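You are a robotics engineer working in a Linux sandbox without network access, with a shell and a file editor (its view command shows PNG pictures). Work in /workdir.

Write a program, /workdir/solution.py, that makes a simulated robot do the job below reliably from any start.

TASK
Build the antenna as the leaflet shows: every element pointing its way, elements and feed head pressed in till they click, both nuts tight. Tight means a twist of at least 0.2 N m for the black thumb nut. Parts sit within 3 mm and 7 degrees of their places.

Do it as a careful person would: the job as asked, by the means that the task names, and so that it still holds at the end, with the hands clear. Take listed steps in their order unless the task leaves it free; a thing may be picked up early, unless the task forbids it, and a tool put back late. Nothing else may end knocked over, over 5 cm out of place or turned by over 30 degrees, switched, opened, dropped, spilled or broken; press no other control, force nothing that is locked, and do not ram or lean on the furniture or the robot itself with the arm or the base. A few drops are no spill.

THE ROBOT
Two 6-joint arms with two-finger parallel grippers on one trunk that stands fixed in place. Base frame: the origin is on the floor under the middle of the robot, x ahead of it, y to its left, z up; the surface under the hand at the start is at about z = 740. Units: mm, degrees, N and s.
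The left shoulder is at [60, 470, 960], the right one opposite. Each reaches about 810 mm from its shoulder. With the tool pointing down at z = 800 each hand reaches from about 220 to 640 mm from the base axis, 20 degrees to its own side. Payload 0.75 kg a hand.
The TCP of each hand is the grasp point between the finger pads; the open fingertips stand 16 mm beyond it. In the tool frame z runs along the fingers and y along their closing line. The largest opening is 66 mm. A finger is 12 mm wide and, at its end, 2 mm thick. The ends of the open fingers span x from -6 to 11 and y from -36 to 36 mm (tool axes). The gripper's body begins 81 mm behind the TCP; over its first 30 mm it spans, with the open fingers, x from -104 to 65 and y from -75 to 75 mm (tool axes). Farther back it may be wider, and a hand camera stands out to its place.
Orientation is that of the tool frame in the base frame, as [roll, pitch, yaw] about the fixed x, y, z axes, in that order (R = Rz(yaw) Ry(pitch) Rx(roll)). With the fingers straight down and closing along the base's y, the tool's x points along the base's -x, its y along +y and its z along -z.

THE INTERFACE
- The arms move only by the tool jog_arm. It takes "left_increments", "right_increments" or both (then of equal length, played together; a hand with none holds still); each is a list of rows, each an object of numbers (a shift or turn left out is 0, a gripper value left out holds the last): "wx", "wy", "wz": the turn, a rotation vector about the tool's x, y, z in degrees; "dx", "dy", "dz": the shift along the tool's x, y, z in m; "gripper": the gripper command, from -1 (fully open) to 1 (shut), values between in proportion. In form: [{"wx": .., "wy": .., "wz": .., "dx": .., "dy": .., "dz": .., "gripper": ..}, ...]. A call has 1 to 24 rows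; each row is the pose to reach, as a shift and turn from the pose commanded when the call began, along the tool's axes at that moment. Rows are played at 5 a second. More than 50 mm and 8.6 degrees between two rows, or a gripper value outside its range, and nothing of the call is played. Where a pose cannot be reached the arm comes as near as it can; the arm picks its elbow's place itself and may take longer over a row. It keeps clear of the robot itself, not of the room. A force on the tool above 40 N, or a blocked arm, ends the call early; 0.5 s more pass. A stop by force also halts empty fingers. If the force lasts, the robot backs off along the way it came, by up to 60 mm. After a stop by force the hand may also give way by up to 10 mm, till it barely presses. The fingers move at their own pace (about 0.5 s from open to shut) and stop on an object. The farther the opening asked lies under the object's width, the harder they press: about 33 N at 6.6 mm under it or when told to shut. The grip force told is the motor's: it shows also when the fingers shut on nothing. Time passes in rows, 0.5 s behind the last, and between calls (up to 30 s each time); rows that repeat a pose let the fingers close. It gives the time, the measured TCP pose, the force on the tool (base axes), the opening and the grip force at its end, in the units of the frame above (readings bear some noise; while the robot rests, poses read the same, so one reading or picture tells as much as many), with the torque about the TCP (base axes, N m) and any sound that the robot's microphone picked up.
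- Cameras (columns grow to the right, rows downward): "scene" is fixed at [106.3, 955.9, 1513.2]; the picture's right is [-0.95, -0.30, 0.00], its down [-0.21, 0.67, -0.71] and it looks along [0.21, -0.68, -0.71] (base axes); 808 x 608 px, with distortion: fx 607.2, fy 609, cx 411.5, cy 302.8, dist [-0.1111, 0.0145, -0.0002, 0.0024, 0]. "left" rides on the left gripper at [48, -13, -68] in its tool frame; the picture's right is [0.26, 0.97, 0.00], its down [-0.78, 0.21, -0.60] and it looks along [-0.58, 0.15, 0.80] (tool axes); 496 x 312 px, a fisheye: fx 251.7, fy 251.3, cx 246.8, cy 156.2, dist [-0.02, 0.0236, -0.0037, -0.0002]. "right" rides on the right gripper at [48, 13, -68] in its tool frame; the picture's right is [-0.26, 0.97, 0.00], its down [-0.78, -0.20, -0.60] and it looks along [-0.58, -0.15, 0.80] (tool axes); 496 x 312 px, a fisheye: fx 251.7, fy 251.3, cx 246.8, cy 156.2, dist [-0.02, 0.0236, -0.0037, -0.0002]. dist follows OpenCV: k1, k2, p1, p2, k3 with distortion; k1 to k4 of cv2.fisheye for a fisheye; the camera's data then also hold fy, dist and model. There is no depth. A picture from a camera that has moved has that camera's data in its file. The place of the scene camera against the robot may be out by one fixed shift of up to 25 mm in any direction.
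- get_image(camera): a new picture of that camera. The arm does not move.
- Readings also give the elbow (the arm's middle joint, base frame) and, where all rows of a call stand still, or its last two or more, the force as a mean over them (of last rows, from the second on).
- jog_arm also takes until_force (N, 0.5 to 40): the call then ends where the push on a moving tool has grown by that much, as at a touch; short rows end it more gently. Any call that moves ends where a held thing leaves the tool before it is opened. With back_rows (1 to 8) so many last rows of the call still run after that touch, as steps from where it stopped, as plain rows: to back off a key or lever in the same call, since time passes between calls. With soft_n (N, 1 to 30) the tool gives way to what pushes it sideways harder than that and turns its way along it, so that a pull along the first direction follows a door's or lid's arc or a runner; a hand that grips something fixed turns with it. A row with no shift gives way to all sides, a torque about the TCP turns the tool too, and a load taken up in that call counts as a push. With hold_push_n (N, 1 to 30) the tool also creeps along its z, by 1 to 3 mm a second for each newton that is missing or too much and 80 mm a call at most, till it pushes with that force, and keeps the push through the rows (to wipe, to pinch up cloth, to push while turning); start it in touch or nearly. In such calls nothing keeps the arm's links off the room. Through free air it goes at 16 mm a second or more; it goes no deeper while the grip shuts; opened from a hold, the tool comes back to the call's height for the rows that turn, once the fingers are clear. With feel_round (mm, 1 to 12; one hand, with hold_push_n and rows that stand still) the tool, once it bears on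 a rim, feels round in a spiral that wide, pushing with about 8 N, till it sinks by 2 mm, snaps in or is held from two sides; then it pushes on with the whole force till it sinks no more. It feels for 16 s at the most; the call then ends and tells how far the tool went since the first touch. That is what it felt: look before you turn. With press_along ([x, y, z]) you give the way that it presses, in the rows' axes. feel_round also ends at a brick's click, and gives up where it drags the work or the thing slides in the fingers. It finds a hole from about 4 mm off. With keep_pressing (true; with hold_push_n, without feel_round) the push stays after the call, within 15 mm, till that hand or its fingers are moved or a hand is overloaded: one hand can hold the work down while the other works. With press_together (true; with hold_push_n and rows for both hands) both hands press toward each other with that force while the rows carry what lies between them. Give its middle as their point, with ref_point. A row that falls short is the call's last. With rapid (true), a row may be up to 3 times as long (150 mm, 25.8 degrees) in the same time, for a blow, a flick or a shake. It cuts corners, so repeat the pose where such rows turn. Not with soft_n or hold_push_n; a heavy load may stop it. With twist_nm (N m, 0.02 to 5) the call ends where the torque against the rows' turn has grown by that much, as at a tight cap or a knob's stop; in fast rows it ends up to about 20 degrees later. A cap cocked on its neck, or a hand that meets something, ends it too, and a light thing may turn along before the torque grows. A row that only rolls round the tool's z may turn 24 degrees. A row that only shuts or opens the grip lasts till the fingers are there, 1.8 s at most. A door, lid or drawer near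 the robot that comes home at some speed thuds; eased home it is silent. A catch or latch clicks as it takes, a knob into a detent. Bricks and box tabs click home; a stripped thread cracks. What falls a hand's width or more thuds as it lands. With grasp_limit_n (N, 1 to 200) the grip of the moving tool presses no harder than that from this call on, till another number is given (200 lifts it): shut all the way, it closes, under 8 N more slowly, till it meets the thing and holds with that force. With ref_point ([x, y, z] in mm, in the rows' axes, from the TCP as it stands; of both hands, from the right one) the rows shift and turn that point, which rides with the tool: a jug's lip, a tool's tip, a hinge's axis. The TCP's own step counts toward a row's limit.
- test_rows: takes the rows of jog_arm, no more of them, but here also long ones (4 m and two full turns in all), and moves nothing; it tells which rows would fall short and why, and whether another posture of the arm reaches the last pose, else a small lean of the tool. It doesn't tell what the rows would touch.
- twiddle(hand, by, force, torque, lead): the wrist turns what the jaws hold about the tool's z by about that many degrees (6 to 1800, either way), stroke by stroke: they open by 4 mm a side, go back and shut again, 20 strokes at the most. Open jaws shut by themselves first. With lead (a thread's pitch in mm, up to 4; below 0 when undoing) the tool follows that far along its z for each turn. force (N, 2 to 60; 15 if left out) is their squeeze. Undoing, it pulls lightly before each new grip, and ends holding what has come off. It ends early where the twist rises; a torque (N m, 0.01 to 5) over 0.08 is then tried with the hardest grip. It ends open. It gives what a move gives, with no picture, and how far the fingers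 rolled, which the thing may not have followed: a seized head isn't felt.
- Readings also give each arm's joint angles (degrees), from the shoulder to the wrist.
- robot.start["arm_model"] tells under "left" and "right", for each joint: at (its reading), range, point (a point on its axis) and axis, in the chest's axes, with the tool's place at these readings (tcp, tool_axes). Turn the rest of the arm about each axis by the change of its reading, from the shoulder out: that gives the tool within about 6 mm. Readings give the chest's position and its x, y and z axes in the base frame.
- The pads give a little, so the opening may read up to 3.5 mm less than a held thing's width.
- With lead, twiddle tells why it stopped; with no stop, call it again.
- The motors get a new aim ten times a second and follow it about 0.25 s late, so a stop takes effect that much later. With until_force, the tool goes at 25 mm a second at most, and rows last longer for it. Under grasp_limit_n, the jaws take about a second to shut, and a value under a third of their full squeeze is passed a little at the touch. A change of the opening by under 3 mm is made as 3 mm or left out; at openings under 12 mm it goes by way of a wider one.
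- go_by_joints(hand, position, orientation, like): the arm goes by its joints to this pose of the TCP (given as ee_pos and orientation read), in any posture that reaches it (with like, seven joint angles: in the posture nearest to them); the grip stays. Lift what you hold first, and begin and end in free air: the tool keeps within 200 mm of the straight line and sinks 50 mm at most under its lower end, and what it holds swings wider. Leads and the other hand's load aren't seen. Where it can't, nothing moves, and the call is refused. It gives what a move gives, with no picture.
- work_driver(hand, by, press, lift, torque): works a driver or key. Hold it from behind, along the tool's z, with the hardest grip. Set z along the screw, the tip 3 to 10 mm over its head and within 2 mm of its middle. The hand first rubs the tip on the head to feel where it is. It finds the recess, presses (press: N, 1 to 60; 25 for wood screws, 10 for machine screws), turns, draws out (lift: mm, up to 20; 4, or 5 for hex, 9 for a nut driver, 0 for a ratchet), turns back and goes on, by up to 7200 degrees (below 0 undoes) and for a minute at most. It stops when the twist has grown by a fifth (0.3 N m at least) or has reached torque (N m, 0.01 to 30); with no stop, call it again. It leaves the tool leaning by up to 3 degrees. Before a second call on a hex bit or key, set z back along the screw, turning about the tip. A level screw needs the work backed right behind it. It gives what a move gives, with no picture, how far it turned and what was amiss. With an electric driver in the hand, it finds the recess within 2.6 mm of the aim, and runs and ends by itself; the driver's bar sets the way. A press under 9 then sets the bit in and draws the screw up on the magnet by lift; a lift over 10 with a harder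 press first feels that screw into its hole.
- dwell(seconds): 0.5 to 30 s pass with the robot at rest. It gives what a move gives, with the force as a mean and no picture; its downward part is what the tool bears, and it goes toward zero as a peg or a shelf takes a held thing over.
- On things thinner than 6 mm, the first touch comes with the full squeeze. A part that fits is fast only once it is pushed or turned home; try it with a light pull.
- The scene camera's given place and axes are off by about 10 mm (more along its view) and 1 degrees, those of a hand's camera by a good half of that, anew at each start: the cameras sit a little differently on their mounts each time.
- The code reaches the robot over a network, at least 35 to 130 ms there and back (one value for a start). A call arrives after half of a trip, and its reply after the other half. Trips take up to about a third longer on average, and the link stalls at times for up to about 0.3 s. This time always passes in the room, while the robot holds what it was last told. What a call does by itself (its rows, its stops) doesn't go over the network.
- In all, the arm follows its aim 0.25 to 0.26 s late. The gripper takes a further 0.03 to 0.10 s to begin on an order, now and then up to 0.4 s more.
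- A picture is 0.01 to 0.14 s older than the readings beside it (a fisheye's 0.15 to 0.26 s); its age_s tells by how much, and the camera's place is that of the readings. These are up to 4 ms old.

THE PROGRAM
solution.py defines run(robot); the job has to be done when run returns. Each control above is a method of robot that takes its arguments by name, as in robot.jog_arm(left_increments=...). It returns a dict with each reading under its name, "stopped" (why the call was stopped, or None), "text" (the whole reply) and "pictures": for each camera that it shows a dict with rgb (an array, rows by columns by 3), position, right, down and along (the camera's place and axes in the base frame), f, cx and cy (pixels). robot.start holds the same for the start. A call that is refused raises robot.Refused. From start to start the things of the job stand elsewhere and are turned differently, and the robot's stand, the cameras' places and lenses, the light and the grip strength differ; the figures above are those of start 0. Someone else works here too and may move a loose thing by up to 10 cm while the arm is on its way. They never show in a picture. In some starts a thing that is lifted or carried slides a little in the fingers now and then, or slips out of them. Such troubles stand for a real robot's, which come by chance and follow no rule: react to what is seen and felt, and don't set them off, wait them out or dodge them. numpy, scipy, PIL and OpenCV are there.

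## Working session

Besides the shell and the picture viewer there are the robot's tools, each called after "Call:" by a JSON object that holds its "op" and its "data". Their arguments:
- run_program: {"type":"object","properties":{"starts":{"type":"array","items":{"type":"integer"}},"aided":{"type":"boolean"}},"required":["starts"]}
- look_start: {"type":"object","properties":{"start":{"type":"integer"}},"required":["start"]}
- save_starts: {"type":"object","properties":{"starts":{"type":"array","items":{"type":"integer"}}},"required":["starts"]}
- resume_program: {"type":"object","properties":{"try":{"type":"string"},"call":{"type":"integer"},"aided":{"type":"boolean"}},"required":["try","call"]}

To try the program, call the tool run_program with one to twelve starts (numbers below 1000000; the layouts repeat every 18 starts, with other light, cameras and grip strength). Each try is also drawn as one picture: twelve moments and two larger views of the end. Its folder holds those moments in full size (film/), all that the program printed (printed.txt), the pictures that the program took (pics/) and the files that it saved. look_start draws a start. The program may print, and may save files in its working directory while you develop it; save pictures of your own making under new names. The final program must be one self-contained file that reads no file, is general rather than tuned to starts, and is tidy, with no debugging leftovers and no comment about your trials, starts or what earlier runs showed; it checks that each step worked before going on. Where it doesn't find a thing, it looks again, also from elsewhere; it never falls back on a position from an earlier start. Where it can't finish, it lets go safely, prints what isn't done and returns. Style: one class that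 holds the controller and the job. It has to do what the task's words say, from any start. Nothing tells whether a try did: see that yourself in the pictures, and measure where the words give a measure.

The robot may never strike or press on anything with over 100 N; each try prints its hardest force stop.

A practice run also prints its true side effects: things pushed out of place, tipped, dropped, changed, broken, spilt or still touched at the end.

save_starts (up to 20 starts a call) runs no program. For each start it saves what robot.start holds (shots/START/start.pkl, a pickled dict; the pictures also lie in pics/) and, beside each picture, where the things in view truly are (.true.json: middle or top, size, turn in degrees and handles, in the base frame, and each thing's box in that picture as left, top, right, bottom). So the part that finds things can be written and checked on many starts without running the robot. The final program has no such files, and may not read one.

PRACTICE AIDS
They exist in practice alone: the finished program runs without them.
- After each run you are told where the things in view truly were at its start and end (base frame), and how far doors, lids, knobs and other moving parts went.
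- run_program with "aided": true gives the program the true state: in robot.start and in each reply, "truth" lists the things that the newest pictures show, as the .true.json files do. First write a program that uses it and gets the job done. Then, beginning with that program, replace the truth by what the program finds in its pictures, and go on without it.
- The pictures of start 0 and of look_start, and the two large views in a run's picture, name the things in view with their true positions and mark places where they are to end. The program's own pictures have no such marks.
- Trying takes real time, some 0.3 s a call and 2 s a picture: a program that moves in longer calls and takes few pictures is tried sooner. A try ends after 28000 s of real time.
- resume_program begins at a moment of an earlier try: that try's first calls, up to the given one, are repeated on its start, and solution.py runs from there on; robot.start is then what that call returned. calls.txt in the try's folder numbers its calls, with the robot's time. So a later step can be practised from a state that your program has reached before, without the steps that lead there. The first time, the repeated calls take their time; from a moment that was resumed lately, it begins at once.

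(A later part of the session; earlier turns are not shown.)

```bash
cd /workdir; cat src/f_find.py
```

```text
# ---------------------------------------------------------------- pictures: finding things

BRIGHTNESS = {'metal': 1.15, 'white': 1.4, 'bright white': 2.1}
TINTS = dict(red=(-14, 13, .3), orange=(14, 41, .3), brass=(32, 60, .33), wood=(26, 54, .17), yellow=(47, 86, .22),
             green=(100, 170, .27), blue=(199, 235, .42), purple=(241, 293, .27))     # hues from and to, least saturation


def make_view(picture):
    """gain makes the bench top's colour (1, 1, 1); mask holds the depth from which each pixel is hidden."""
    image = picture['rgb'].astype(np.float32)
    return Record(image=image, dist=np.array(picture['dist']), focal=np.array([picture['f'], picture['fy']]),
                  centre=np.array([picture['cx'], picture['cy']]), gain=1 / np.median(image[:70].reshape(-1, 3), 0),
                  mask=np.full(image.shape[:2], 1e9, np.float32))


def find_mount(view, width):
    """The camera's true seat in the grip frame, from a view of the open fingers posed at its nominal seat."""
    fingers, camera, tries = finger_outline(width), view.pose, []
    for depth in range(-18, 19, 6):
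        point = camera[:3, 2] * depth
        swing = slide(view, fingers, move(*point), 60, step=3)[1]
        start = move(*apply(camera @ swing @ inv(camera), point))
        tries.append(fit([view], fingers, np.eye(4), [6, 6, 6, .3, .3, .3], start=start, reaches=(8, 5, 3, 2)))
    best = max(tries, key=lambda result: result.score)
    return inv(best.pose) @ camera, best.score


def finger_mask(view, mount, width):
    """The depth at which each line of sight of a hand's camera meets that hand's fingers."""
    height, breadth = view.mask.shape
    pixels = np.stack(np.meshgrid(np.arange(0, breadth, 2), np.arange(0, height, 2)), -1).reshape(-1, 2) + .5
    fingers = make_shape([(finger_solid(side, width, depths), 'black') for side in (1, -1) for depths in ((0, 53), (53, 63, 80))],
                         spacing=50)
    depth = 1e3 * entry(fingers, mount[:3, 3], apply(mount, rays(view, pixels) * 1e3), .6)
    depth = cv2.erode(depth.reshape(height // 2, -1).astype(np.float32), np.ones((3, 3)))
    return cv2.resize(depth, (breadth, height), interpolation=cv2.INTER_NEAREST)


def painted(view, paint, colours):
    """Which of these colours of a view may be the given paint."""
    grey = (colours * view.gain * [.88, 1, 1.14]).astype(np.float32)
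    hue, saturation, value = np.moveaxis(cv2.cvtColor(grey.reshape(-1, 1, 3), cv2.COLOR_RGB2HSV).reshape(grey.shape), -1, 0)
    if paint in BRIGHTNESS:
        return (saturation < .2) & (value > BRIGHTNESS[paint])
    if paint == 'black':
        return value < .68
    low, high, least = TINTS[paint]
    return ((hue - low) % 360 < high - low) & (saturation > least) & (value > .45)


def blobs(view, paint, screens=()):
    """The lines of sight to the patches of a paint that lie beside the screens, and the angles (radians) that they span."""
    area = (painted(view, paint, view.image) & (view.mask > 1e3)).astype(np.uint8)
    rows, columns = np.nonzero(area)
    area[rows, columns] = in_sight(view, rays(view, np.c_[columns, rows]) * 900, screens)
    if paint not in HUES:
        area = cv2.morphologyEx(binary_fill_holes(area).astype(np.uint8), cv2.MORPH_OPEN,
                                cv2.getStructuringElement(cv2.MORPH_ELLIPSE, (7, 7)))
    _, _, stats, middles = cv2.connectedComponentsWithStats(area)
    keep = stats[1:, 4] > 4
    return rays(view, middles[1:][keep]) @ view.pose[:3, :3].T, np.sqrt(stats[1:, 4][keep]) / view.focal[0]


def at_height(eye, courses, height):
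    return eye + courses * (height - eye[..., 2:]) / np.minimum(courses[..., 2:], -1e-3)


def band_pose(views, height, wanted, screens=()):
    """The level pose of a boom that explains most patches of the bands' colours, and how many of its bands show."""
    points, colours = [np.zeros((0, 3))], []
    for view, (index, colour) in itertools.product(views, enumerate(COLOURS)):
        found = at_height(view.pose[:3, 3], blobs(view, colour, screens)[0], height - 3)
        found = found[abs(found[:, 0] - 450) < 350]
        points.append(found)
        colours += [index] * len(found)
    points, colours = np.vstack(points)[:, :2], np.array(colours, int)
    few = np.unique(np.c_[(points / 8).round(), colours], axis=0, return_index=True)[1]
    first, second = (index.ravel() for index in np.meshgrid(few, few))
    course, best = points[first] - points[second], (0., np.eye(4))
    for a, b in itertools.combinations(range(len(BANDS)), 2):
        span = BANDS[a, 1] - BANDS[b, 1]
        pairs = (colours[first] == a // 2) & (colours[second] == b // 2) & (abs(norm(course, axis=1) - span) < 6)
        poses = (move(*points[first[pairs]].T, height) @ turn('z', np.degrees(np.arctan2(*(course[pairs] * [-1, 1]).T)))
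                 @ move(*-BANDS[a]))
        poses = poses[wanted(poses)]
        if span > 80 and len(poses):
            bands = apply(poses, BANDS)[..., :2]
            scores = sum(np.exp(-(norm(bands[:, k, None] - points[colours == k // 2], axis=-1).min(1, initial=99) / 6) ** 2)
                         for k in range(len(BANDS)))
            best = max(best, (scores.max(), poses[scores.argmax()]), key=lambda pair: pair[0])
    return best[::-1]


def plan_view(views, area, height, screens):
    """The directions of the edges in a map of the bench at one height, with cells of 2 mm."""
    cells = np.stack(np.meshgrid(np.arange(*area[0], 2.), np.arange(*area[1], 2.), height, indexing='ij'), -1)[:, :, 0]
    total, weights = 0, 1e-30
    for view in views:
        ahead = apply(inv(view.pose), cells.reshape(-1, 3))
        weight = in_sight(view, ahead, screens) * (100 * (view.pose[2, 3] - height) / (ahead ** 2).sum(1)) ** 6
        weight = weight.reshape(cells.shape[:2] + (1,))
        total = total + weight * view.gain * sample(view.image, project(view, ahead.reshape(cells.shape)))
        weights = weights + weight
    known = cv2.erode((weights > 1e-20).astype(np.uint8), np.ones((7, 7)))[..., None]
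    return Record(cells=cells, slopes=np.gradient(cv2.GaussianBlur(total / weights, (0, 0), .8), axis=(0, 1)) * known)


def outline_poses(plan, shape, yaws, count):
    """The level poses at which the edges of a shape at its height zero suit a map best."""
    edges = shape.edges[(abs(shape.edges[:, [2, 5]]).max(1) < .1) & (shape.edges[:, 19] >= 0)]
    points = np.vstack([np.linspace(edge[[0, 1, 2, 12, 13, 14]], edge[[3, 4, 5, 12, 13, 14]],
                                    2 + int(norm(edge[:3] - edge[3:6]) / 2)) for edge in edges])
    slopes = [slope @ -edges[0, 15:18] for slope in plan.slopes]
    slopes = (slopes / (np.hypot(*slopes) + .04)).astype(np.float32)
    size, scores = int(shape.radius / 2) + 2, []
    for yaw in yaws:
        cells = tuple((apply(turn('z', yaw), points[:, :3])[:, :2] / 2).round().astype(int).T + size)
        kernels = np.zeros((2, 2 * size + 1, 2 * size + 1), np.float32)
        for kernel, normals in zip(kernels, unit(apply(turn('z', yaw), points[:, 3:])[:, :2]).T):
            np.add.at(kernel, cells, normals / len(points))
        scores.append(sum(cv2.filter2D(slope, -1, kernel, borderType=cv2.BORDER_CONSTANT)
                          for slope, kernel in zip(slopes, kernels)))
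    turns, scores, poses = np.argmax(scores, 0), np.max(scores, 0), []
    for _ in range(count):
        cell = np.unravel_index(scores.argmax(), scores.shape)
        poses.append(move(*plan.cells[cell]) @ turn('z', yaws[turns[cell]]))
        scores[norm(plan.cells - plan.cells[cell], axis=-1) < 20] = -1
    return poses


def meeting_points(views, paint, screens, wanted, highest):
    """Where lines of sight to patches of a paint meet; with a single view, where they reach the bench."""
    found = [(view.pose[:3, 3], course, span, index) for index, view in enumerate(views)
             for course, span in zip(*blobs(view, paint, screens))]
    if not found:
        return []
    eyes, courses, spans, owners = map(np.array, zip(*found))
    heights = TABLE + np.r_[9, 6:highest:3]
    points = np.stack([at_height(eyes, courses, height) for height in heights], 1)
    size = spans[:, None] * norm(points - eyes[:, None], axis=-1)
    ray, level = np.nonzero((size > 13) & (size < 42) & wanted(points))
    points, used = points[ray, level], np.unique(ray)
    if not len(used):
        return []
    agree = np.exp(-(norm(np.cross(points[:, None] - eyes[used], courses[used]), axis=-1) / 5) ** 2)
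    result = []
    while len(result) < 12:
        support = sum(agree[:, owners[used] == owner].max(1) for owner in set(owners[used]))
        best = (support * np.where(level == 0, 1, .85)).argmax()
        if support[best] < min(1.4, .9 * len(views)):
            break
        result.append(points[best])
        taken = agree[best] > .1
        agree[:, taken] = 0
        agree[np.isin(ray, used[taken])] = 0
    return result


def nearest_views(views, point, screens, count):
    seeing = [view for view in views if in_sight(view, apply(inv(view.pose), [point]), screens)[0]]
    return sorted(seeing, key=lambda view: norm(view.pose[:3, 3] - point))[:count]


def paint_share(views, points, paint, screens):
    """For each point, the share of the views seeing it that show the paint there."""
    hits, seen = .1, .25
    for view in views:
        ahead = apply(inv(view.pose), points.reshape(-1, 3))
        visible = in_sight(view, ahead, screens)
        hits = hits + (visible & painted(view, paint, sample(view.image, project(view, ahead))))
        seen = seen + visible
    return (hits / seen).reshape(points.shape[:-1])


def rod_poses(views, thing, hub, screens):
    """Poses of an element with its hub at a point: for the likeliest ways of its rod, each way that its peg may point."""
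    end, slopes = thing.shape.corners[:, 0].max(), np.r_[-60:-12:4, -12:33:3, 33:70:4]
    poses = (move(*hub) @ turn('z', np.arange(0, 360, 2.))[:, None] @ turn('y', slopes)).reshape(-1, 4, 4)
    poses = poses[apply(poses, [end, 0, 0])[:, 2] > TABLE - 2]
    left, rod, right = (paint_share(views, apply(poses, np.linspace([18, y, 0], [end - 17, y, 0], 4)), 'metal', screens).mean(1)
                        for y in (11, 0, -11))
    cap = paint_share(views, apply(poses, [end - 6, 0, 0]), thing.paint, screens)
    scores, best = rod - (left + right) / 4 + cap - .3 * abs(poses[:, 2, 0]), []
    least = scores.max() - .4
    while len(best) < 4 and scores.max() > least:
        best.append(scores.argmax())
        scores[angle_between(poses[:, :3, 0], poses[best[-1], :3, 0]) < 15] = -1
    return (poses[best, None] @ turn('x', np.arange(0, 360, 45.))).reshape(-1, 4, 4)


def slipped_poses(views, thing, pinch, screens, count=6):
    """The poses, of those into which a part can slide or swing in a pinch, that suit the paints in the views best."""
    angle, x, z = (axis.ravel() for axis in np.meshgrid(range(-90, 91, 5), range(-21, 22, 3), range(-9, 10, 3)))
    poses = pinch @ turn('y', angle) @ move(x, 0, z) @ inv(pinch) @ thing.pose
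    scores = -abs(angle) / 400 - np.hypot(x, z) / 150 - 9 * (distance(thing.shape, apply(inv(poses), pinch[:3, 3])) > 2)
    for points, paint in thing.shape.patches:
        scores += paint_share(views, apply(poses, points), paint, screens).mean(1) * (.5 if paint == 'metal' else 1)
    best = []
    for _ in range(count):
        best.append(scores.argmax())
        scores[(abs(angle - angle[best[-1]]) < 8) & (np.hypot(x - x[best[-1]], z - z[best[-1]]) < 5)] = -9
    return poses[best]


def merit(result):
    """Counts the edges that a fit explains against those that it leaves unexplained."""
    return (result.good - .45).sum()


def clearly_best(expected, other):
    better = merit(other) > merit(expected) + 2 + .05 * expected.count and other.count > expected.count / 3
    return other if better else expected


def best_fit(views, shape, guesses, spread, screens, reach=4):
    """The best fit from any of the guesses that keeps above the bench."""
    screens = screens_before(views, apply(guesses, shape.cloud).reshape(-1, 3), screens)
    tries = [fit(views, shape, guess, spread, screens, (reach, reach / 2)) for guess in guesses if headroom(shape, guess) > -9]
    tries = [fit(views, shape, result.pose, spread, screens, (3, 2, 1.5)) for result in sorted(tries, key=merit)[-4:]]
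    return max((result for result in tries if result.count > 8 and headroom(shape, result.pose) > -6), key=merit,
               default=Record(pose=guesses[0], score=0., count=0, good=np.zeros(0)))


def find_part(views, thing, point, screens):
    """The best fit of a small part around a point."""
    views = nearest_views(views, point, screens, 4)
    if views and thing.kind == 'element':
        guesses = rod_poses(views, thing, point, screens)
    else:
        two_ways = thing.kind != 'spacer'
        upright = turn('z', np.arange(0, 90 if thing.kind == 'feed head' else 1, 18.))
        lying = turn('z', np.arange(0, 360 if two_ways else 180, 20.)) @ turn('x', 90)
        ends = np.concatenate([upright, turn('z', np.arange(0, 360, 60.)) @ turn('x', 28)])
        guesses = move(*point) @ np.concatenate([ends, lying] + [ends @ turn('x', 180)] * two_ways)
        guesses = move(z=np.clip(-headroom(thing.shape, guesses), 0, 7)) @ guesses
    return best_fit(views, thing.shape, guesses, [5, 5, 5, 8, 8, 8], screens)
```

```bash
cd /workdir; cat dev/t4.py dev/off.py dev/devrun.py dev/sub.py dev/build.py; ls dev; cat dev/stop.txt
```

```text
from devrun import *
STOP=int(open('/workdir/dev/stop.txt').read())
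def run(robot):
    c,resumed=begin(robot)
    try:
        if STOP==0: c.survey(); return
        c.steps=c.steps[:STOP]
        c.build()
    except Exception: say(traceback.format_exc())
from devrun import *
import glob
def rdir(run): return glob.glob(f'/workdir/runs/{run}*')[0]
def load(run,n=None):
    d=rdir(run); n=n or max(int(os.path.basename(p)[:-4]) for p in glob.glob(d+'/ck/*.pkl'))
    return restore(Antenna.__new__(Antenna),f'{d}/ck/{n}.pkl')
def mk(c,d,repose=False):
    v=Record(**d); v.image=v.image.astype('f4'); v.mask=np.full(v.image.shape[:2],1e9,'f4'); P=v.pose; c.pose_view(v)
    if not repose: v.pose=P
    return v
def view(c,run,n,repose=False): return mk(c,pickle.load(open(f'{rdir(run)}/views/{n}.pkl','rb')),repose)
def sviews(c,run): return [mk(c,d) for d in pickle.load(open(rdir(run)+'/survey.pkl','rb'))]
def at(c,v):
    for n,P in v.things:
        if n<len(c.things): c.things[n].pose=P
def over(c,v,s=2,things=None):
    im=canvas(v,s)
    for t in things or c.things:
        if t.pose is not None and t.number: draw(im,v,t.shape,t.pose,c.screens(t),pitch=3)
    return im
import sys,os,time,traceback; sys.path.insert(0,'/workdir/dev')
from dbg import *
import main
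T0=time.time(); LIMIT=11000
def say(*a):
    with open('notes.txt','a') as f: print(*a,file=f)
class Proxy:
    def __init__(s,robot,n=0): s.robot=robot; s.n=n; s.start=robot.start; s.Refused=robot.Refused; s.pics=0
    def __getattr__(s,name):
        f=getattr(s.robot,name)
        def g(**k):
            s.n+=1; r=f(**k)
            if time.time()-T0>LIMIT: raise TimeoutError('dev limit')
            if name=='get_image': s.pics+=1
            else:
                rows=k.get('left_increments') or k.get('right_increments')
                with open('log.pkl','ab') as fh: pickle.dump((s.n,name,sys._getframe(2).f_code.co_name if name=='jog_arm' else '',{a:(len(b),b[-1]) if 'incr' in a else b for a,b in k.items()},{a:b for a,b in r.items() if a.startswith(('left_','right_')) or a in('t','stopped')}),fh)
                txt=[l for l in r['text'].split('\n') if l.strip() and not l.startswith(('left_','right_','chest','t:','left joints','right joints','stops so far'))]
                if k.get('until_force')==.5 and r['stopped'] and 'heard' not in r['text']: pass
                elif txt and name!='dwell' or 'hold_push_n' in k and 'twist_nm' not in k or 'heard' in r['text']: say(f'   #{s.n}',name,*[f'{a[:6]}={b}' for a,b in k.items() if 'incr' not in a and a not in('hand','press_along')],' | '.join(txt).replace('; the commanded pose is now the measured one','').replace('tool went since the first touch','went').replace('it sank and bears again, or is held from two sides','sank')[:400])
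            return r
        return g
def P6(P): return None if P is None else np.r_[P[:3,3],Rotation.from_matrix(P[:3,:3]).as_euler('xyz',degrees=True)].round(1).tolist()
def nm(t): return f'{t.paint} {t.kind}{t.number}'
class Dev(Antenna):
    def look(s,arm):
        v=super().look(arm); os.makedirs('views',exist_ok=True); s.nv=getattr(s,'nv',0)+1; v.n=s.nv
        d=dict(vars(v),image=v.image.astype('u1'),mask=None,things=[(t.number,t.pose) for t in s.things],arms=[(a.pose,a.opening) for a in s.arms],mount=arm.mount,call=s.robot.n)
        pickle.dump(d,open(f'views/{s.nv}.pkl','wb')); return v
    def save(s,tag):
        s.read(s.robot.dwell(seconds=.5)); os.makedirs('ck',exist_ok=True)
        st={k:v for k,v in vars(s).items() if k not in('robot','reply')}
        masks=[a.masks for a in s.arms]
        for a in s.arms: a.masks={}
        keep=[(t,t.grasps) for t in s.things if hasattr(t,'grasps')]
        for t,_ in keep: t.grasps=None
        pickle.dump(st,open(f'ck/{s.robot.n}.pkl','wb'))
        for t,g in keep: t.grasps=g
        for a,m in zip(s.arms,masks): a.masks=m
        say(f'== ck {s.robot.n} {tag} t={s.reply["t"]:.0f} real={time.time()-T0:.0f} cpu={time.process_time():.0f} view={getattr(s,"nv",0)}')
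def restore(c,path):
    st=pickle.load(open(path,'rb')); vars(c).update(st); G={}; refresh(c)
    for t in c.things:
        if hasattr(t,'grasps'):
            if (t.kind,t.paint) not in G: G[t.kind,t.paint]=make_grasps(t.kind,t.shape)
            t.grasps=G[t.kind,t.paint]; t.same,t.alike,t.resting=attitudes(t.kind,t.shape)
    for t in c.things: vars(t).setdefault('vain_searches',0)
    if not hasattr(c.steps[0],'begun'): c.steps=c.leaflet_steps()
    c.snapped=False
    if not hasattr(c,'dice'): c.dice=np.random.default_rng(0)
    return c
def begin(robot,cls=Dev):
    if robot.start['t']>1:
        path=open('/workdir/dev/resume.txt').read().strip(); c=restore(cls.__new__(cls),path)
        c.robot=Proxy(robot,int(os.path.basename(path)[:-4])); c.read(robot.start); return c,True
    return cls(Proxy(robot)),False
def gs(g):
    P=g['pose']; return 'w%.0f p%s z%s y%s'%(g['width'],P[:3,3].round(1).tolist(),P[:3,2].round(2).tolist(),P[:3,1].round(1).tolist())
def st(P): return to_step(P).round(1).tolist()
def wrapm(name,report):
    f=getattr(Antenna,name)
    def g(s,*a,**k):
        pre=report(s,None,*a,**k); r=f(s,*a,**k); report(s,(r,pre),*a,**k); return r
    setattr(Dev,name,g)
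LAST={}
_fit=main.fit
def fit2(*a,**k):
    r=_fit(*a,**k); LAST.setdefault('fits',[]).append(r); del LAST['fits'][:-60]; return r
main.fit=fit2
def r_route(s,o,t,*a,**k):
    if o and not getattr(s,'quiet',0): say(f' #{s.robot.n} route',nm(t),'%.1f'%o[0].cost,*[a.name[0]+' '+gs(g) for a,g in o[0].holds or []],'ASKEW' if o[0].holds and o[0].stance is not None and o[0].stance['width']>o[0].holds[0][1]['width'] else '')
def r_confirm(s,o,t,v):
    if not o: LAST['fits']=[]; return t.pose
    F=LAST['fits']; say(f'  v{s.nv} confirm',o[0],st(inv(o[1])@t.pose),'head %.1f'%headroom(t.shape,t.pose),'flat %.2f/%d free %.2f last %.2f/%d'%(F[-3].score,F[-3].count,F[-2].score,F[-1].score,F[-1].count))
def r_load(s,o,a,v):
    if not o:
        r=s.fit_load(a,[v],a.load.pose[None]); say(f'  v{s.nv} load','own' if v.side==a.side else 'other',st(inv(a.load.pose)@r.pose),'sc %.2f/%d'%(r.score,r.count),'ex'*a.examined)
def r_examine(s,o,a):
    if not o: LAST['fits']=[]; return a.grasp['pose'].copy()
    F=LAST['fits']; say(f'  v{s.nv} examine',st(o[1]@inv(a.grasp['pose'])),'firm',a.grasp['firm'],'merits',[round(merit(f)) for f in F[1:7]],'best %.2f/%d'%(lambda b:(b.score,b.count))(max(F,key=merit)),len(F))
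def r_site(s,o,v,step):
    if o: b=LAST['fits'][-1]; LAST['site']=o[0]; say('   site',st(inv(step.base.pose@step.place)@o[0]),'sc %.2f/%d'%(b.score,b.count))
def r_press(s,o,a,*x,**k):
    r=st(inv(LAST['site'])@a.load.pose) if a.load and 'site' in LAST else None
    if not o: return r
    say('   feel',o[1],'->',r,s.snapped,a.opening)
def r_press2(s,o,a,forces):
    if not o: return a.pose,s.robot.n
    say('   press','held' if a.load else 'thumb','calls',s.robot.n-o[1][1]-1,(a.pose[:3,3]-o[1][0][:3,3]).round(1),'SNAP' if s.snapped else 'no',LAST.pop('F',''))
def r_bear(s,o,a,p,f,**k):
    if o and 'until_force' in k: LAST['F']=LAST.get('F','')+str(np.round(s.reply[a.name+'_contact_force']).astype(int).tolist()).replace(' ','')

def r_inspect(s,o,t,goal,v):
    if o: b=LAST['fits'][-1]; say(f'  v{s.nv} inspect',st(inv(goal)@b.pose),'sc %.2f/%d'%(b.score,b.count))
def quiet(name):
    f=getattr(Antenna,name)
    def g(s,*a,**k):
        s.quiet=getattr(s,'quiet',0)+1
        try: return f(s,*a,**k)
        finally: s.quiet-=1
    setattr(Dev,name,g)
quiet('foresee')
main.print=lambda *a: say('!!',*a)
def r_settle(s,o,a,goal,tol,point=(0,0,0)):
    if not o: LAST['trace']=[(a.pose,a.joints)]; return s.robot.n
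    T=LAST.pop('trace')
    if not o[0] or s.robot.n-o[1]>8:
        say('   settle',o[0],s.robot.n-o[1],(apply(a.pose,point)-apply(goal,point)).round(1),st(a.pose@inv(goal))[3:])
        say('     trace',a.joints.round(),*[(apply(P,point)-apply(goal,point)).round(1).tolist() for P,J in T]); say('     tracej',*[(J-a.joints).round(2).tolist() for P,J in T])
def r_follow(s,o,a,*x,**k):
    if o and 'M' in LAST: LAST['M'].append(s.reply[a.name+'_moment'][2])
    if o and 'trace' in LAST: LAST['trace'].append((a.pose,a.joints))
def r_grip(s,o,a,t,g):
    if not o: return a.pose
    say(f'  #{s.robot.n} grip',a.name,a.opening,'moved',st(inv(o[1])@a.pose))
for n,r in dict(follow=r_follow,route=r_route,confirm=r_confirm,measure_load=r_load,site=r_site,settle=r_settle,grip=r_grip,feel_in=r_press,press=r_press2,bear=r_bear,inspect=r_inspect,examine=r_examine).items(): wrapm(n,r)
def refresh(c):
    for t in c.things:
        if t.kind=='element': t.shape=element(t.paint)
        if t.number==0: t.shape=robot_base()
        if t.kind=='feed head': t.shape=feed_head()
        if t.kind=='nut': t.shape=thumb_nut()
        if t.kind=='stand': t.shape=stand()
        if t.kind=='base plate': t.shape=base_plate()
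        if t.kind=='spacer': t.shape=spacer(t.paint)
        if t.kind=='upper boom': t.shape=upper_boom()

def r_wring(s,o,a,p,idle):
    if not o: LAST['M']=[]
    else: say('   wring',o[0],'idle',idle,LAST.pop('M'),a.opening)
def r_tighten(s,o,step):
    if o: say('   tight h %.1f'%s.offset(step.base.pose@step.place,step.thing)[1])
def r_stroke(s,o,seat):
    if o: say('   stroke',o[0][0].name,len(o[0][1]),lean(o[0][1][0]).round())
def r_carry(s,o,step):
    if o: s.save(f'step {s.steps.index(step)} {step.paint} {step.kind}')
def r_survey(s,o):
    if o: say(P6(s.boom.pose),[len(a.sightings) for a in s.arms],[t.kind for t in s.things[23:]],'missing',[nm(t) for t in s.missing()]); s.save('survey')
def r_reloc(s,o,t,p):
    if not o: say('  relocate',nm(t),P6(t.pose))
def r_search(s,o,t,*a):
    say('  search',nm(t),*([P6(t.pose)] if o else ['...']))
for n,r in dict(wring=r_wring,tighten=r_tighten,stroke=r_stroke,carry_out=r_carry,survey=r_survey,search=r_search).items(): wrapm(n,r)
quiet('relocate'); _rl=Dev.relocate
def _reloc(s,t,*p):
    say('  relocate',nm(t),P6(t.pose)); r=_rl(s,t,*p); say('  relocated',r,P6(t.pose)); return r
Dev.relocate=_reloc
def _manage(action,*a):
    try: action(*a); return True
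    except (RuntimeError,ValueError) as e:
        say('!!',e if isinstance(e,RuntimeError) else traceback.format_exc()); return False
Dev.manage=staticmethod(_manage)

def r_lift(s,o,a):
    if not o: return a.pose
    d=a.pose[:3,3]-o[1][:3,3]
    if norm(d[:2])>8 or d[2]>50: say('   lift',d.round())
wrapm('lift_out',r_lift)
def r_push(s,o,a,sw):
    say('  push_along',nm(sw.thing),nm(a.load) if a.load else '',P6(sw.pose),P6(sw.thing.pose))
wrapm('push_along',r_push)
def sub(f,a,b,n=1):
    f='/workdir/src/'+f+'.py'*(not f.endswith('.py')); s=open(f).read(); assert s.count(a)==n,(f,a,s.count(a)); open(f,'w').write(s.replace(a,b))
def cut(f,a,b,new):
    f='/workdir/src/'+f+'.py'*(not f.endswith('.py')); s=open(f).read(); i=s.index(a); j=s.index(b,i) if b else len(s); open(f,'w').write(s[:i]+new+s[j:])
import glob
src=''.join(open(f).read() for f in sorted(glob.glob('/workdir/src/[a-z]_*.py')))
open('/workdir/dev/main.py','w').write(src)
__pycache__
bf.py
build.py
c1.py
c2.py
collect.py
dbg.py
devrun.py
dry.py
dry2.py
e1.pkl
e1.py
e2.py
e3.py
ed.py
ex10.py
ex11.py
ex12.py
ex13.py
ex14.py
ex8.py
ex9.py
exa.py
exb.py
f1.py
f2.py
f3.py
fh.py
fo.py
g1.py
hv.py
hv2.py
j1.py
j2.py
j3.py
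k1.py
k2.py
k3.py
kdry.py
kid.py
kin.py
ld.py
ld2.py
lg.py
main.py
mont.py
ms.py
mv.py
n1.py
nf.py
nt.sh
o2.py
off.py
ortho.py
oth.py
p1.py
plat.py
presses.py
q1.py
r1.py
r2.py
rc.py
redo.py
redo2.py
resume.txt
rig.py
s1.py
s2.py
s3.py
s49.py
sl.py
sp.py
sp2.py
sp3.py
sp4.py
stop.txt
sub.py
sur.py
sv.py
t1.py
t2.py
t3.py
t4.py
t5.py
t6.py
t7.py
tl.py
vis0.py
vv.py
w1.py
why.py
x.py
zm.py
18
```

```bash
cd /workdir/runs; ls | tail -14; for k in 105 103; do echo "--- $k"; grep -n "cannot be brought" 040_start$k/notes.txt; done; n=$(grep -n "cannot be brought" 040_start105/notes.txt | head -1 | cut -d: -f1); sed -n "$((n-28)),$((n+14))p" 040_start105/notes.txt | cut -c1-190
```

```text
039_start80
039_start98
040_start100
040_start101
040_start102
040_start103
040_start104
040_start105
040_start106
040_start107
040_start115
040_start116
040_start78
040_start99
--- 105
236:!! the orange element cannot be brought to its place
--- 103
400:!! the yellow element cannot be brought to its place
   feel [0.0, 0.3, 18.0, 0.1, -0.1, -0.3] -> [-0.4, -0.3, 1.0, 0.7, 1.3, 0.0] True 16.8
   press held calls 0 [-0.1 -0.1  0. ] SNAP 
  v105 inspect [0.1, 0.1, 0.2, -0.0, -0.1, -0.2] sc 0.89/139
== ck 842 step 11 red element t=1730 real=1931 cpu=96 view=105
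 #842 route orange element5 22.4 l w8 p[32.0, 3.7, -0.0] z[0.26, 0.97, -0.0] y[0.0, -0.0, -1.0] r w8 p[54.0, -6.9, 4.0] z[0.0, -0.87, 0.5] y[0.0, -0.5, -0.9] l w18 p[0.0, 0.0, -3.0] z[0.0, 0
  v106 confirm False [-0.3, -3.1, -0.9, 180.0, 2.0, 0.8] head 0.6 flat 0.73/100 free 0.71 last 0.72/101
 #846 route orange element5 21.8 l w8 p[31.0, -4.8, 1.3] z[0.0, -0.97, 0.26] y[0.0, 0.3, 1.0] r w8 p[54.0, 7.7, 2.1] z[0.0, 0.97, 0.26] y[0.0, -0.3, 1.0] l w18 p[0.0, 0.0, -3.0] z[0.0, 0.0, 
  v107 confirm False [0.2, -2.4, -0.8, -180.0, -1.6, -0.8] head 0.5 flat 0.93/99 free 0.93 last 0.93/99
 #849 route orange element5 22.4 l w8 p[32.0, 3.7, -0.0] z[0.26, 0.97, -0.0] y[0.0, -0.0, -1.0] r w8 p[54.0, -6.9, 4.0] z[0.0, -0.87, 0.5] y[0.0, -0.5, -0.9] l w18 p[0.0, 0.0, -3.0] z[0.0, 0
  v108 confirm False [-0.3, -1.3, -0.7, 180.0, 1.0, 0.6] head 0.4 flat 0.72/96 free 0.72 last 0.73/98
 #852 route orange element5 21.8 l w8 p[31.0, -4.8, 1.3] z[0.0, -0.97, 0.26] y[0.0, 0.3, 1.0] r w8 p[54.0, 7.7, 2.1] z[0.0, 0.97, 0.26] y[0.0, -0.3, 1.0] l w18 p[0.0, 0.0, -3.0] z[0.0, 0.0, 
  v109 confirm False [0.2, -1.5, -0.6, -180.0, -1.3, -0.7] head 0.6 flat 0.93/99 free 0.93 last 0.93/99
 #855 route orange element5 22.4 l w8 p[32.0, 3.7, -0.0] z[0.26, 0.97, -0.0] y[0.0, -0.0, -1.0] r w8 p[54.0, -6.9, 4.0] z[0.0, -0.87, 0.5] y[0.0, -0.5, -0.9] l w18 p[0.0, 0.0, -3.0] z[0.0, 0
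  v110 confirm False [-0.7, -1.9, -0.9, 180.0, 1.5, 1.0] head 0.5 flat 0.71/97 free 0.71 last 0.72/97
 #858 route orange element5 21.8 l w8 p[31.0, -4.8, 1.3] z[0.0, -0.97, 0.26] y[0.0, 0.3, 1.0] r w8 p[54.0, 7.7, 2.1] z[0.0, 0.97, 0.26] y[0.0, -0.3, 1.0] l w18 p[0.0, 0.0, -3.0] z[0.0, 0.0, 
  v111 confirm False [0.8, -1.4, -0.9, -180.0, -0.9, -0.8] head 0.4 flat 0.93/99 free 0.93 last 0.93/99
 #861 route orange element5 22.4 l w8 p[32.0, 3.7, -0.0] z[0.26, 0.97, -0.0] y[0.0, -0.0, -1.0] r w8 p[54.0, -6.9, 4.0] z[0.0, -0.87, 0.5] y[0.0, -0.5, -0.9] l w18 p[0.0, 0.0, -3.0] z[0.0, 0
  v112 confirm False [-0.2, -0.4, -0.3, 180.0, 0.4, 0.6] head 0.3 flat 0.71/96 free 0.71 last 0.71/96
 #864 route orange element5 21.5 l w8 p[21.0, -4.8, 1.3] z[0.0, -0.97, 0.26] y[0.0, 0.3, 1.0] r w8 p[54.0, 4.0, 6.9] z[0.0, 0.5, 0.87] y[0.0, 0.9, -0.5] l w18 p[0.0, 0.0, -3.0] z[0.0, 0.0, -
  v113 confirm False [0.3, -1.2, -0.4, -180.0, -0.7, -0.4] head 0.1 flat 0.91/95 free 0.91 last 0.91/95
 #867 route orange element5 22.4 l w8 p[32.0, 3.7, -0.0] z[0.26, 0.97, -0.0] y[0.0, -0.0, -1.0] r w8 p[54.0, -6.9, 4.0] z[0.0, -0.87, 0.5] y[0.0, -0.5, -0.9] l w18 p[0.0, 0.0, -3.0] z[0.0, 0
  v114 confirm False [-0.2, -2.4, -0.8, 180.0, 1.2, 0.5] head 0.8 flat 0.75/98 free 0.74 last 0.75/98
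 #870 route orange element5 21.8 l w8 p[31.0, -4.8, 1.3] z[0.0, -0.97, 0.26] y[0.0, 0.3, 1.0] r w8 p[54.0, 7.7, 2.1] z[0.0, 0.97, 0.26] y[0.0, -0.3, 1.0] l w18 p[0.0, 0.0, -3.0] z[0.0, 0.0, 
  v115 confirm False [0.3, -1.5, -1.0, -180.0, -0.6, -0.7] head 0.2 flat 0.93/99 free 0.93 last 0.92/99
 #873 route orange element5 22.4 l w8 p[32.0, 3.7, -0.0] z[0.26, 0.97, -0.0] y[0.0, -0.0, -1.0] r w8 p[54.0, -6.9, 4.0] z[0.0, -0.87, 0.5] y[0.0, -0.5, -0.9] l w18 p[0.0, 0.0, -3.0] z[0.0, 0
  v116 confirm False [-0.4, -2.1, -0.9, 180.0, 1.2, 0.8] head 0.7 flat 0.73/97 free 0.72 last 0.73/97
 #876 route orange element5 21.2 l w8 p[42.0, -4.8, 1.3] z[0.0, -0.97, 0.26] y[0.0, -0.3, -1.0] r w8 p[70.0, 7.7, 2.1] z[0.0, 0.97, 0.26] y[0.0, -0.3, 1.0] l w18 p[0.0, 0.0, -3.0] z[0.0, 0.0
  v117 confirm False [-0.2, -2.9, -1.3, -180.0, -2.0, -0.9] head 0.4 flat 0.92/136 free 0.91 last 0.91/136
!! the orange element cannot be brought to its place
 #880 route orange element5 22.4 l w8 p[32.0, 3.7, -0.0] z[0.26, 0.97, -0.0] y[0.0, -0.0, -1.0] r w8 p[54.0, -6.9, 4.0] z[0.0, -0.87, 0.5] y[0.0, -0.5, -0.9] l w18 p[0.0, 0.0, -3.0] z[0.0, 0
  v118 confirm False [0.3, -4.6, -1.9, -0.0, -0.7, 2.1] head 0.5 flat 0.83/99 free 0.82 last 0.83/99
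 #884 route orange element5 22.5 l w8 p[31.0, 4.8, -1.3] z[0.0, 0.97, -0.26] y[0.0, -0.3, -1.0] r w8 p[54.0, -7.7, -2.1] z[0.0, -0.97, -0.26] y[0.0, 0.3, -1.0] l w18 p[0.0, 0.0, -3.0] z[0.0,
  v119 confirm True [1.1, 2.5, 1.5, 0.0, 0.6, -1.4] head 0.9 flat 0.92/99 free 0.92 last 0.92/99
  v120 confirm True [-1.0, 2.4, 0.0, 0.0, 0.2, -1.0] head 0.6 flat 0.90/211 free 0.90 last 0.89/113
  #895 grip left 6.7 moved [0.0, 0.2, 0.2, -0.1, 0.0, -0.0]
 #896 route orange element5 19.4 l w8 p[30.4, 4.5, -1.2] z[-0.0, 0.97, -0.26] y[0.0, -0.3, -1.0] r w8 p[54.0, -7.7, -2.1] z[0.0, -0.97, -0.26] y[0.0, 0.3, -1.0] l w18 p[0.0, 0.0, -3.0] z[0.0
  v121 load other [-0.5, -1.0, 2.3, -0.5, 1.3, -0.7] sc 0.81/118 
  #906 grip right 6.7 moved [0.4, 0.4, 0.5, -0.0, 0.3, 0.1]
 #909 route orange element5 8.5 r w8 p[54.0, -7.9, -2.1] z[0.0, -0.97, -0.26] y[0.0, 0.3, -1.0] l w18 p[0.0, 0.0, -3.0] z[0.0, 0.0, -1.0] y[0.0, -1.0, 0.0] 
  v122 load other [1.1, -0.7, -1.2, 0.2, -0.4, 1.1] sc 0.92/74 
  #919 grip left 16.8 moved [0.3, -0.1, 0.3, -0.0, 0.0, -0.1]
 #923 route orange element5 1.1 l w18 p[-0.7, -0.0, -3.6] z[0.0, 0.0, -1.0] y[0.0, -1.0, 0.0] 
  v123 load own [-0.6, -0.2, 0.4, -0.0, 0.0, -0.1] sc 0.67/27 
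```

```bash
cd /workdir; cat src/a_geo.py src/b_shape.py src/c_models.py
```

```text
"""Builds the two-boom antenna with two arms, guided by the hand cameras."""
import functools
import itertools
import re
from types import SimpleNamespace as Record

import cv2
import numpy as np
from numpy.linalg import inv, norm
from scipy.ndimage import binary_fill_holes
from scipy.optimize import least_squares
from scipy.spatial import ConvexHull
from scipy.spatial.transform import Rotation

cv2.setNumThreads(1)


# ---------------------------------------------------------------- poses (4 x 4 or stacks of them, mm and degrees)

def move(x=0., y=0., z=0.):
    pose = np.zeros(np.broadcast(x, y, z).shape + (4, 4)) + np.eye(4)
    pose[..., 0, 3], pose[..., 1, 3], pose[..., 2, 3] = x, y, z
    return pose


def turn(axis, angle):
    i, j = {'x': (1, 2), 'y': (2, 0), 'z': (0, 1)}[axis]
    pose = np.zeros(np.shape(angle) + (4, 4)) + np.eye(4)
    pose[..., i, i] = pose[..., j, j] = np.cos(np.radians(angle))
    pose[..., j, i] = np.sin(np.radians(angle))
    pose[..., i, j] = -pose[..., j, i]
    return pose


def to_pose(step):
    step = np.array(step, float)
    pose = move(*step.T[:3])
    pose[..., :3, :3] = Rotation.from_rotvec(step[..., 3:], degrees=True).as_matrix()
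    return pose


def to_step(pose):
    return np.concatenate([pose[..., :3, 3], Rotation.from_matrix(pose[..., :3, :3]).as_rotvec(degrees=True)], -1)


def apply(pose, points):
    points = np.asarray(points, float)
    shift = pose[..., :3, 3] if points.ndim == 1 else pose[..., None, :3, 3]
    return points @ np.swapaxes(pose[..., :3, :3], -1, -2) + shift


def placed(pose, point):
    """The orientation of pose at another point."""
    pose = pose.copy()
    pose[..., :3, 3] = point
    return pose


def frame(point, z, toward_x):
    """The pose at point with the given z axis, and with x as near to toward_x as may be."""
    z = unit(np.asarray(z, float))
    y = unit(np.cross(z, toward_x))
    pose = move(*point)
    pose[:3, :3] = np.c_[np.cross(y, z), y, z]
    return pose


def between(a, b, shares):
    return a @ to_pose(np.multiply.outer(shares, to_step(inv(a) @ b)))


def gap(a, b):
    """How far two poses lie apart: distance and angle."""
    step = to_step(inv(a) @ b)
    return norm(step[..., :3], axis=-1), norm(step[..., 3:], axis=-1)


def unit(vectors):
    return vectors / (norm(vectors, axis=-1, keepdims=True) + 1e-12)


def angle_between(a, b):
    return np.degrees(np.arccos(np.clip((unit(np.asarray(a, float)) * unit(np.asarray(b, float))).sum(-1), -1, 1)))


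def wrap(angle):
    return (angle + 180) % 360 - 180


# ---------------------------------------------------------------- shapes: convex solids and marks painted on them

COLOURS = ('red', 'orange', 'yellow', 'green', 'blue', 'purple')
HUES = dict(red=0, orange=27, brass=42, wood=38, yellow=53, green=135, blue=217, purple=268)


def contrast(paint):
    """The direction in RGB in which a paint stands out from its surroundings; zero for plain metal."""
    if paint in HUES:
        rgb = np.clip(abs((HUES[paint] / 60 + np.array([0, 4, 2])) % 6 - 3) - 1, 0, 1)
        return unit(rgb - rgb.mean())
    return np.full(3, {'white': 1, 'black': -1, 'metal': 0}[paint] / 3 ** .5)


def box(x, y, z):
    return np.array(list(itertools.product(x, y, z)), float)


def bevelled(halves, bevel):
    return np.vstack([box(*np.outer(halves - bevel * (1 - axis), (-1, 1))) for axis in np.eye(3)])


def ring(radius, z, corners=16):
    angles = (np.arange(corners) + .5) * 2 * np.pi / corners
    return np.c_[radius * np.cos(angles), radius * np.sin(angles), np.full(corners, z)]


def barrel(radius, z, corners=16):
    return np.vstack([ring(radius, height, corners) for height in z])


def square(half, z):
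    return ring(half * 2 ** .5, z, 4)


def outline(corners, paint):
    """The marks that bound a flat, painted polygon."""
    return [(a, b, (a + b) / 2 - corners.mean(0), paint) for a, b in zip(corners, np.roll(corners, -1, 0))]


def make_shape(solids, marks=(), spacing=4.):
    """solids: (corners, paint); marks: (start, end, direction away from the paint, paint)."""
    planes, edges, cloud, corners = [], [], [], []
    for index, (points, paint) in enumerate(solids):
        hull = ConvexHull(points)
        faces, face_of = np.unique(hull.equations.round(4) + 0., axis=0, return_inverse=True)
        face_of = face_of.ravel()
        planes.append(faces)
        corners.append(points[hull.vertices])
        for i, triangle in enumerate(hull.simplices):
            for k, j in enumerate(hull.neighbors[i]):
                if face_of[i] < face_of[j]:
                    a, b = points[np.delete(triangle, k)]
                    first, second = faces[face_of[i], :3], faces[face_of[j], :3]
                    edges.append(np.r_[a, b, first, second, first + second, contrast(paint), first @ second < .7, index])
            a, b, c = min((np.roll(points[triangle], k, 0) for k in range(3)), key=lambda t: norm(t[1] - t[2]))
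            for share in np.linspace(0, 1, 2 + int(max(norm(b - a), norm(c - a)) / spacing)):
                cloud.append(a + share * np.linspace(b - a, c - a, 2 + int(share * norm(b - c) / spacing)))
    for a, b, away, paint in marks:
        edges.append(np.r_[a, b, np.zeros(6), away, contrast(paint), 0, -1])
    padded = np.tile([0, 0, 0, -1e3], (len(planes), max(map(len, planes), default=1), 1))
    for slot, faces in zip(padded, planes):
        slot[:len(faces)] = faces
    edges = np.array(edges)
    cloud = np.vstack(cloud or [edges[:, :3]])
    cloud = cloud[np.unique((cloud / (.8 * spacing)).round(), axis=0, return_index=True)[1]]
    bounds = np.array([(points.min(0), points.max(0)) for points in corners])
    corners = np.vstack(corners or [cloud])
    middle = (corners.min(0) + corners.max(0)) / 2
    patches = [(points.mean(0) + .7 * (points[::len(points) // 12 * 2 + 1] - points.mean(0)), paint) for points, paint in solids]
    return Record(patches=patches, planes=padded, edges=edges, cloud=cloud, corners=corners, bounds=bounds, middle=middle,
                  radius=norm(corners - middle, axis=1).max())


def distance(shape, points):
    """A lower bound of the distance of points (in the shape's frame) from the shape."""
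    return (shape.planes[..., :3] @ points.T + shape.planes[..., 3:]).max(1).min(0)


def entry(shape, eye, points, margin=0.):
    """After what share of their way the lines from eye to points (in the shape's frame) enter the shape; inf if never."""
    height = shape.planes[..., :3] @ eye[:, None] + shape.planes[..., 3:] - margin
    rate = shape.planes[..., :3] @ (points - eye).T
    rate[abs(rate) < 1e-9] = 1e-9
    crossing = -height / rate
    enter = np.maximum(np.where(rate < 0, crossing, 0).max(1), 0)
    leave = np.minimum(np.where(rate > 0, crossing, 1).min(1), 1)
    return np.where(enter < leave, enter, np.inf).min(0, initial=np.inf)


# ---------------------------------------------------------------- the kit
# A boom's frame lies on its top face at the red end's stud, with y toward the red end.
# The frame of any other part lies in the middle of its body, with a peg pointing down and a rod along x.

TABLE, BOOM_TOP = 740., 810.
FLOOR = TABLE - BOOM_TOP
BENCH = ((-275, 260), (-730, 400))           # where things may lie, from the red end's stud
SOCKETS = (39., 96., 147., 193., 235., 275.)     # from the red end's stud
FAR_STUD, FEED_SOCKET, STUD_TOP = 312., 349., 57.
NUT_WIDTH, NUT_HEIGHT, TIGHT = 25.6, 17., .2
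THREAD = 6.                                  # how high a nut stands before it is screwed down
LENGTHS = (159, 134, 113, 96, 81, 69)
BOOM = box((-10, 10), (-364, 16), (-20, 0))
BANDS = np.array([(0, side * 9.5 - place, 0) for place in SOCKETS for side in (1, -1)])


def boom_marks(sockets):
    marks = []
    for place in sockets:
        marks += outline(square(4, .05) - [0, place, 0], 'black')
    for place, colour in zip(SOCKETS, COLOURS):
        for side, (offset, away) in itertools.product((1, -1), ((7, -1), (12, 1))):
            corners = np.array([(-10.05, 0, -18), (-10.05, 0, .05), (10.05, 0, .05), (10.05, 0, -18)])
            corners[:, 1] = side * offset - place
            marks += [(a, b, (0, side * away, 0), colour) for a, b in zip(corners, corners[1:])]
    return marks


def lower_boom():
    studs = [(barrel(2.9, (0, STUD_TOP), 12) - [0, place, 0], 'metal') for place in (0, FAR_STUD)]
    return make_shape([(BOOM, 'metal')] + studs, boom_marks(SOCKETS))


def upper_boom():
    marks = boom_marks(SOCKETS + (FEED_SOCKET,))
    for place, height in itertools.product((0, FAR_STUD), (.05, -20.05)):
        marks += outline(ring(3.4, height, 8) - [0, place, 0], 'black')
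    shape = make_shape([(BOOM, 'metal')], marks)
    faces = BANDS.reshape(-1, 2, 1, 3) + [(0, 0, 0), (10, 0, -9), (-10, 0, -9)]
    shape.patches = list(zip(faces.reshape(-1, 6, 3), COLOURS))
    return shape


def base_plate():
    return make_shape([(box((-35, 35), (-312, -12), (FLOOR, FLOOR + 8)), 'black')], spacing=6)


def stand():
    solids = [(barrel(8, (16, 36), 12)[:, [0, 2, 1]] - [0, 0, 10], 'metal')]
    solids += [(box((-12, 12), (-12 - place, 12 - place), (FLOOR + 8, -20)), 'metal') for place in (68, 252)]
    solids += [(box((-10, 10), (-10 - place, 10 - place), (FLOOR, FLOOR + 5)), 'metal') for place in (2, 322)]
    return make_shape(solids)


def robot_base():
    """The front of the slab that the arms stand on, and their shoulders."""
    shoulders = [barrel(radius, heights) + [60, 470 * side, 0] for side in (1, -1)
                 for radius, heights in ((105, (826, 845)), (80, (845, 1030)))]
    return make_shape([(corners, 'black') for corners in shoulders + [box((130, 168), (-600, 600), (770, 826))]], spacing=10)


def element(colour):
    end = LENGTHS[COLOURS.index(colour)] - 9
    return make_shape([(bevelled((9, 9, 8), 1.4), colour), (box((-3.9, 3.9), (-3.9, 3.9), (-20, -8)), 'metal'),
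                       (barrel(4, (9, end - 12), 12)[:, ::-1], 'metal'), (barrel(4.7, (end - 12, end), 12)[:, ::-1], colour)])


def feed_head():
    """Its shaded sides are no brighter than the bench, so its outline is treated like that of bare metal."""
    shape = make_shape([(bevelled((11, 11, 11), 2.5), 'metal'), (box((-3.9, 3.9), (-3.9, 3.9), (-25, -11)), 'metal')],
                       outline(ring(4.1, 11.8, 12), 'brass'))
    shape.patches = [(shape.patches[0][0], 'white'), shape.patches[1], (ring(2, 11.8, 4), 'brass')]
    return shape


def spacer(paint):
    holes = [mark for end in (10.05, -10.05) for mark in outline(ring(3.4, end, 8), 'black')]
    return make_shape([(barrel(10, (-10, 10), 24), paint)], holes)


def thumb_nut():
    top = NUT_HEIGHT / 2
    return make_shape([(barrel(NUT_WIDTH / 2, (top - 11, top), 24), 'black'), (barrel(8, (-top, top - 11)), 'black')],
                      outline(ring(3.4, top + .05, 8), 'black'))


def slab(width, length, height, along=0.):
    return box((-width / 2, width / 2), (along - length / 2, along + length / 2), (-height, 0))


def fixtures():
    """The other things on the bench: shape (with its frame on its top face), paint, height and number."""
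    def holes(places):
        return [mark for x, y in places for mark in outline(square(4, .05) + [x, y, 0], 'black')]
    rack = make_shape([(slab(80, 150, 22), 'white')], holes(itertools.product((-20, 20), (-50, 0, 50))))
    holder = make_shape([(slab(40, 40, 18), 'white')], holes([(0, 0)]))
    tray = make_shape([(slab(48, 120, 8), 'wood')])
    rest = make_shape([(slab(12, 188, 8), 'wood'), (slab(48, 12, 8, 100), 'wood'), (slab(48, 12, 8, -100), 'wood')])
    return dict(rack=(rack, 'white', 22, 2), holder=(holder, 'white', 18, 1), tray=(tray, 'wood', 8, 2),
                rest=(rest, 'wood', 8, 1))


def leaflet():
    """The leaning board, with its frame in the middle of its lower edge."""
    return make_shape([(apply(turn('y', 30), box((0, 3), (-210, 210), (0, 300))), 'white')], spacing=8)


# ---------------------------------------------------------------- the gripper, in the frame midway between its fingertips

FINGER = {0: ((-4.9, 0), (4.9, 0), (4.9, 1.9), (-4.9, 1.9)), 53: ((-24.2, 5.3), (19, 3), (15.5, 25), (-15.5, 25)),
          63: ((-30, 6.4), (23, 3), (23.5, 22), (20, 29), (-30, 24)), 80: ((-28, 8), (23, 5), (23, 29), (-28, 24)),
          90: ((-22, 8), (17, 5), (17, 29), (-22, 26))}


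def finger_solid(side, width, depths):
    """A finger between some of its cross sections."""
    return np.array([(x, side * (width / 2 + y), -depth) for depth in depths for x, y in FINGER[depth]])


def finger_outline(width):
    """The edges of the open fingers that the hand's own camera sees against the bench."""
    marks = []
    for side in (-1, 1):
        def corner(x, y, depth):
            return np.array([x, side * (width / 2 - .18 + y), -depth])
        marks += [(corner(-4.2, 0, 0), corner(4.2, 0, 0), (0, -side, .3), 'black'),
                  (corner(-5.26, .1, 1), corner(-19.42, 4.04, 40), (0, -side, 0), 'black'),
                  (corner(5.19, 2.53, 1.5), corner(9.65, 12.46, 24), (1, 0, .5), 'black')]
    return make_shape([], marks)
```

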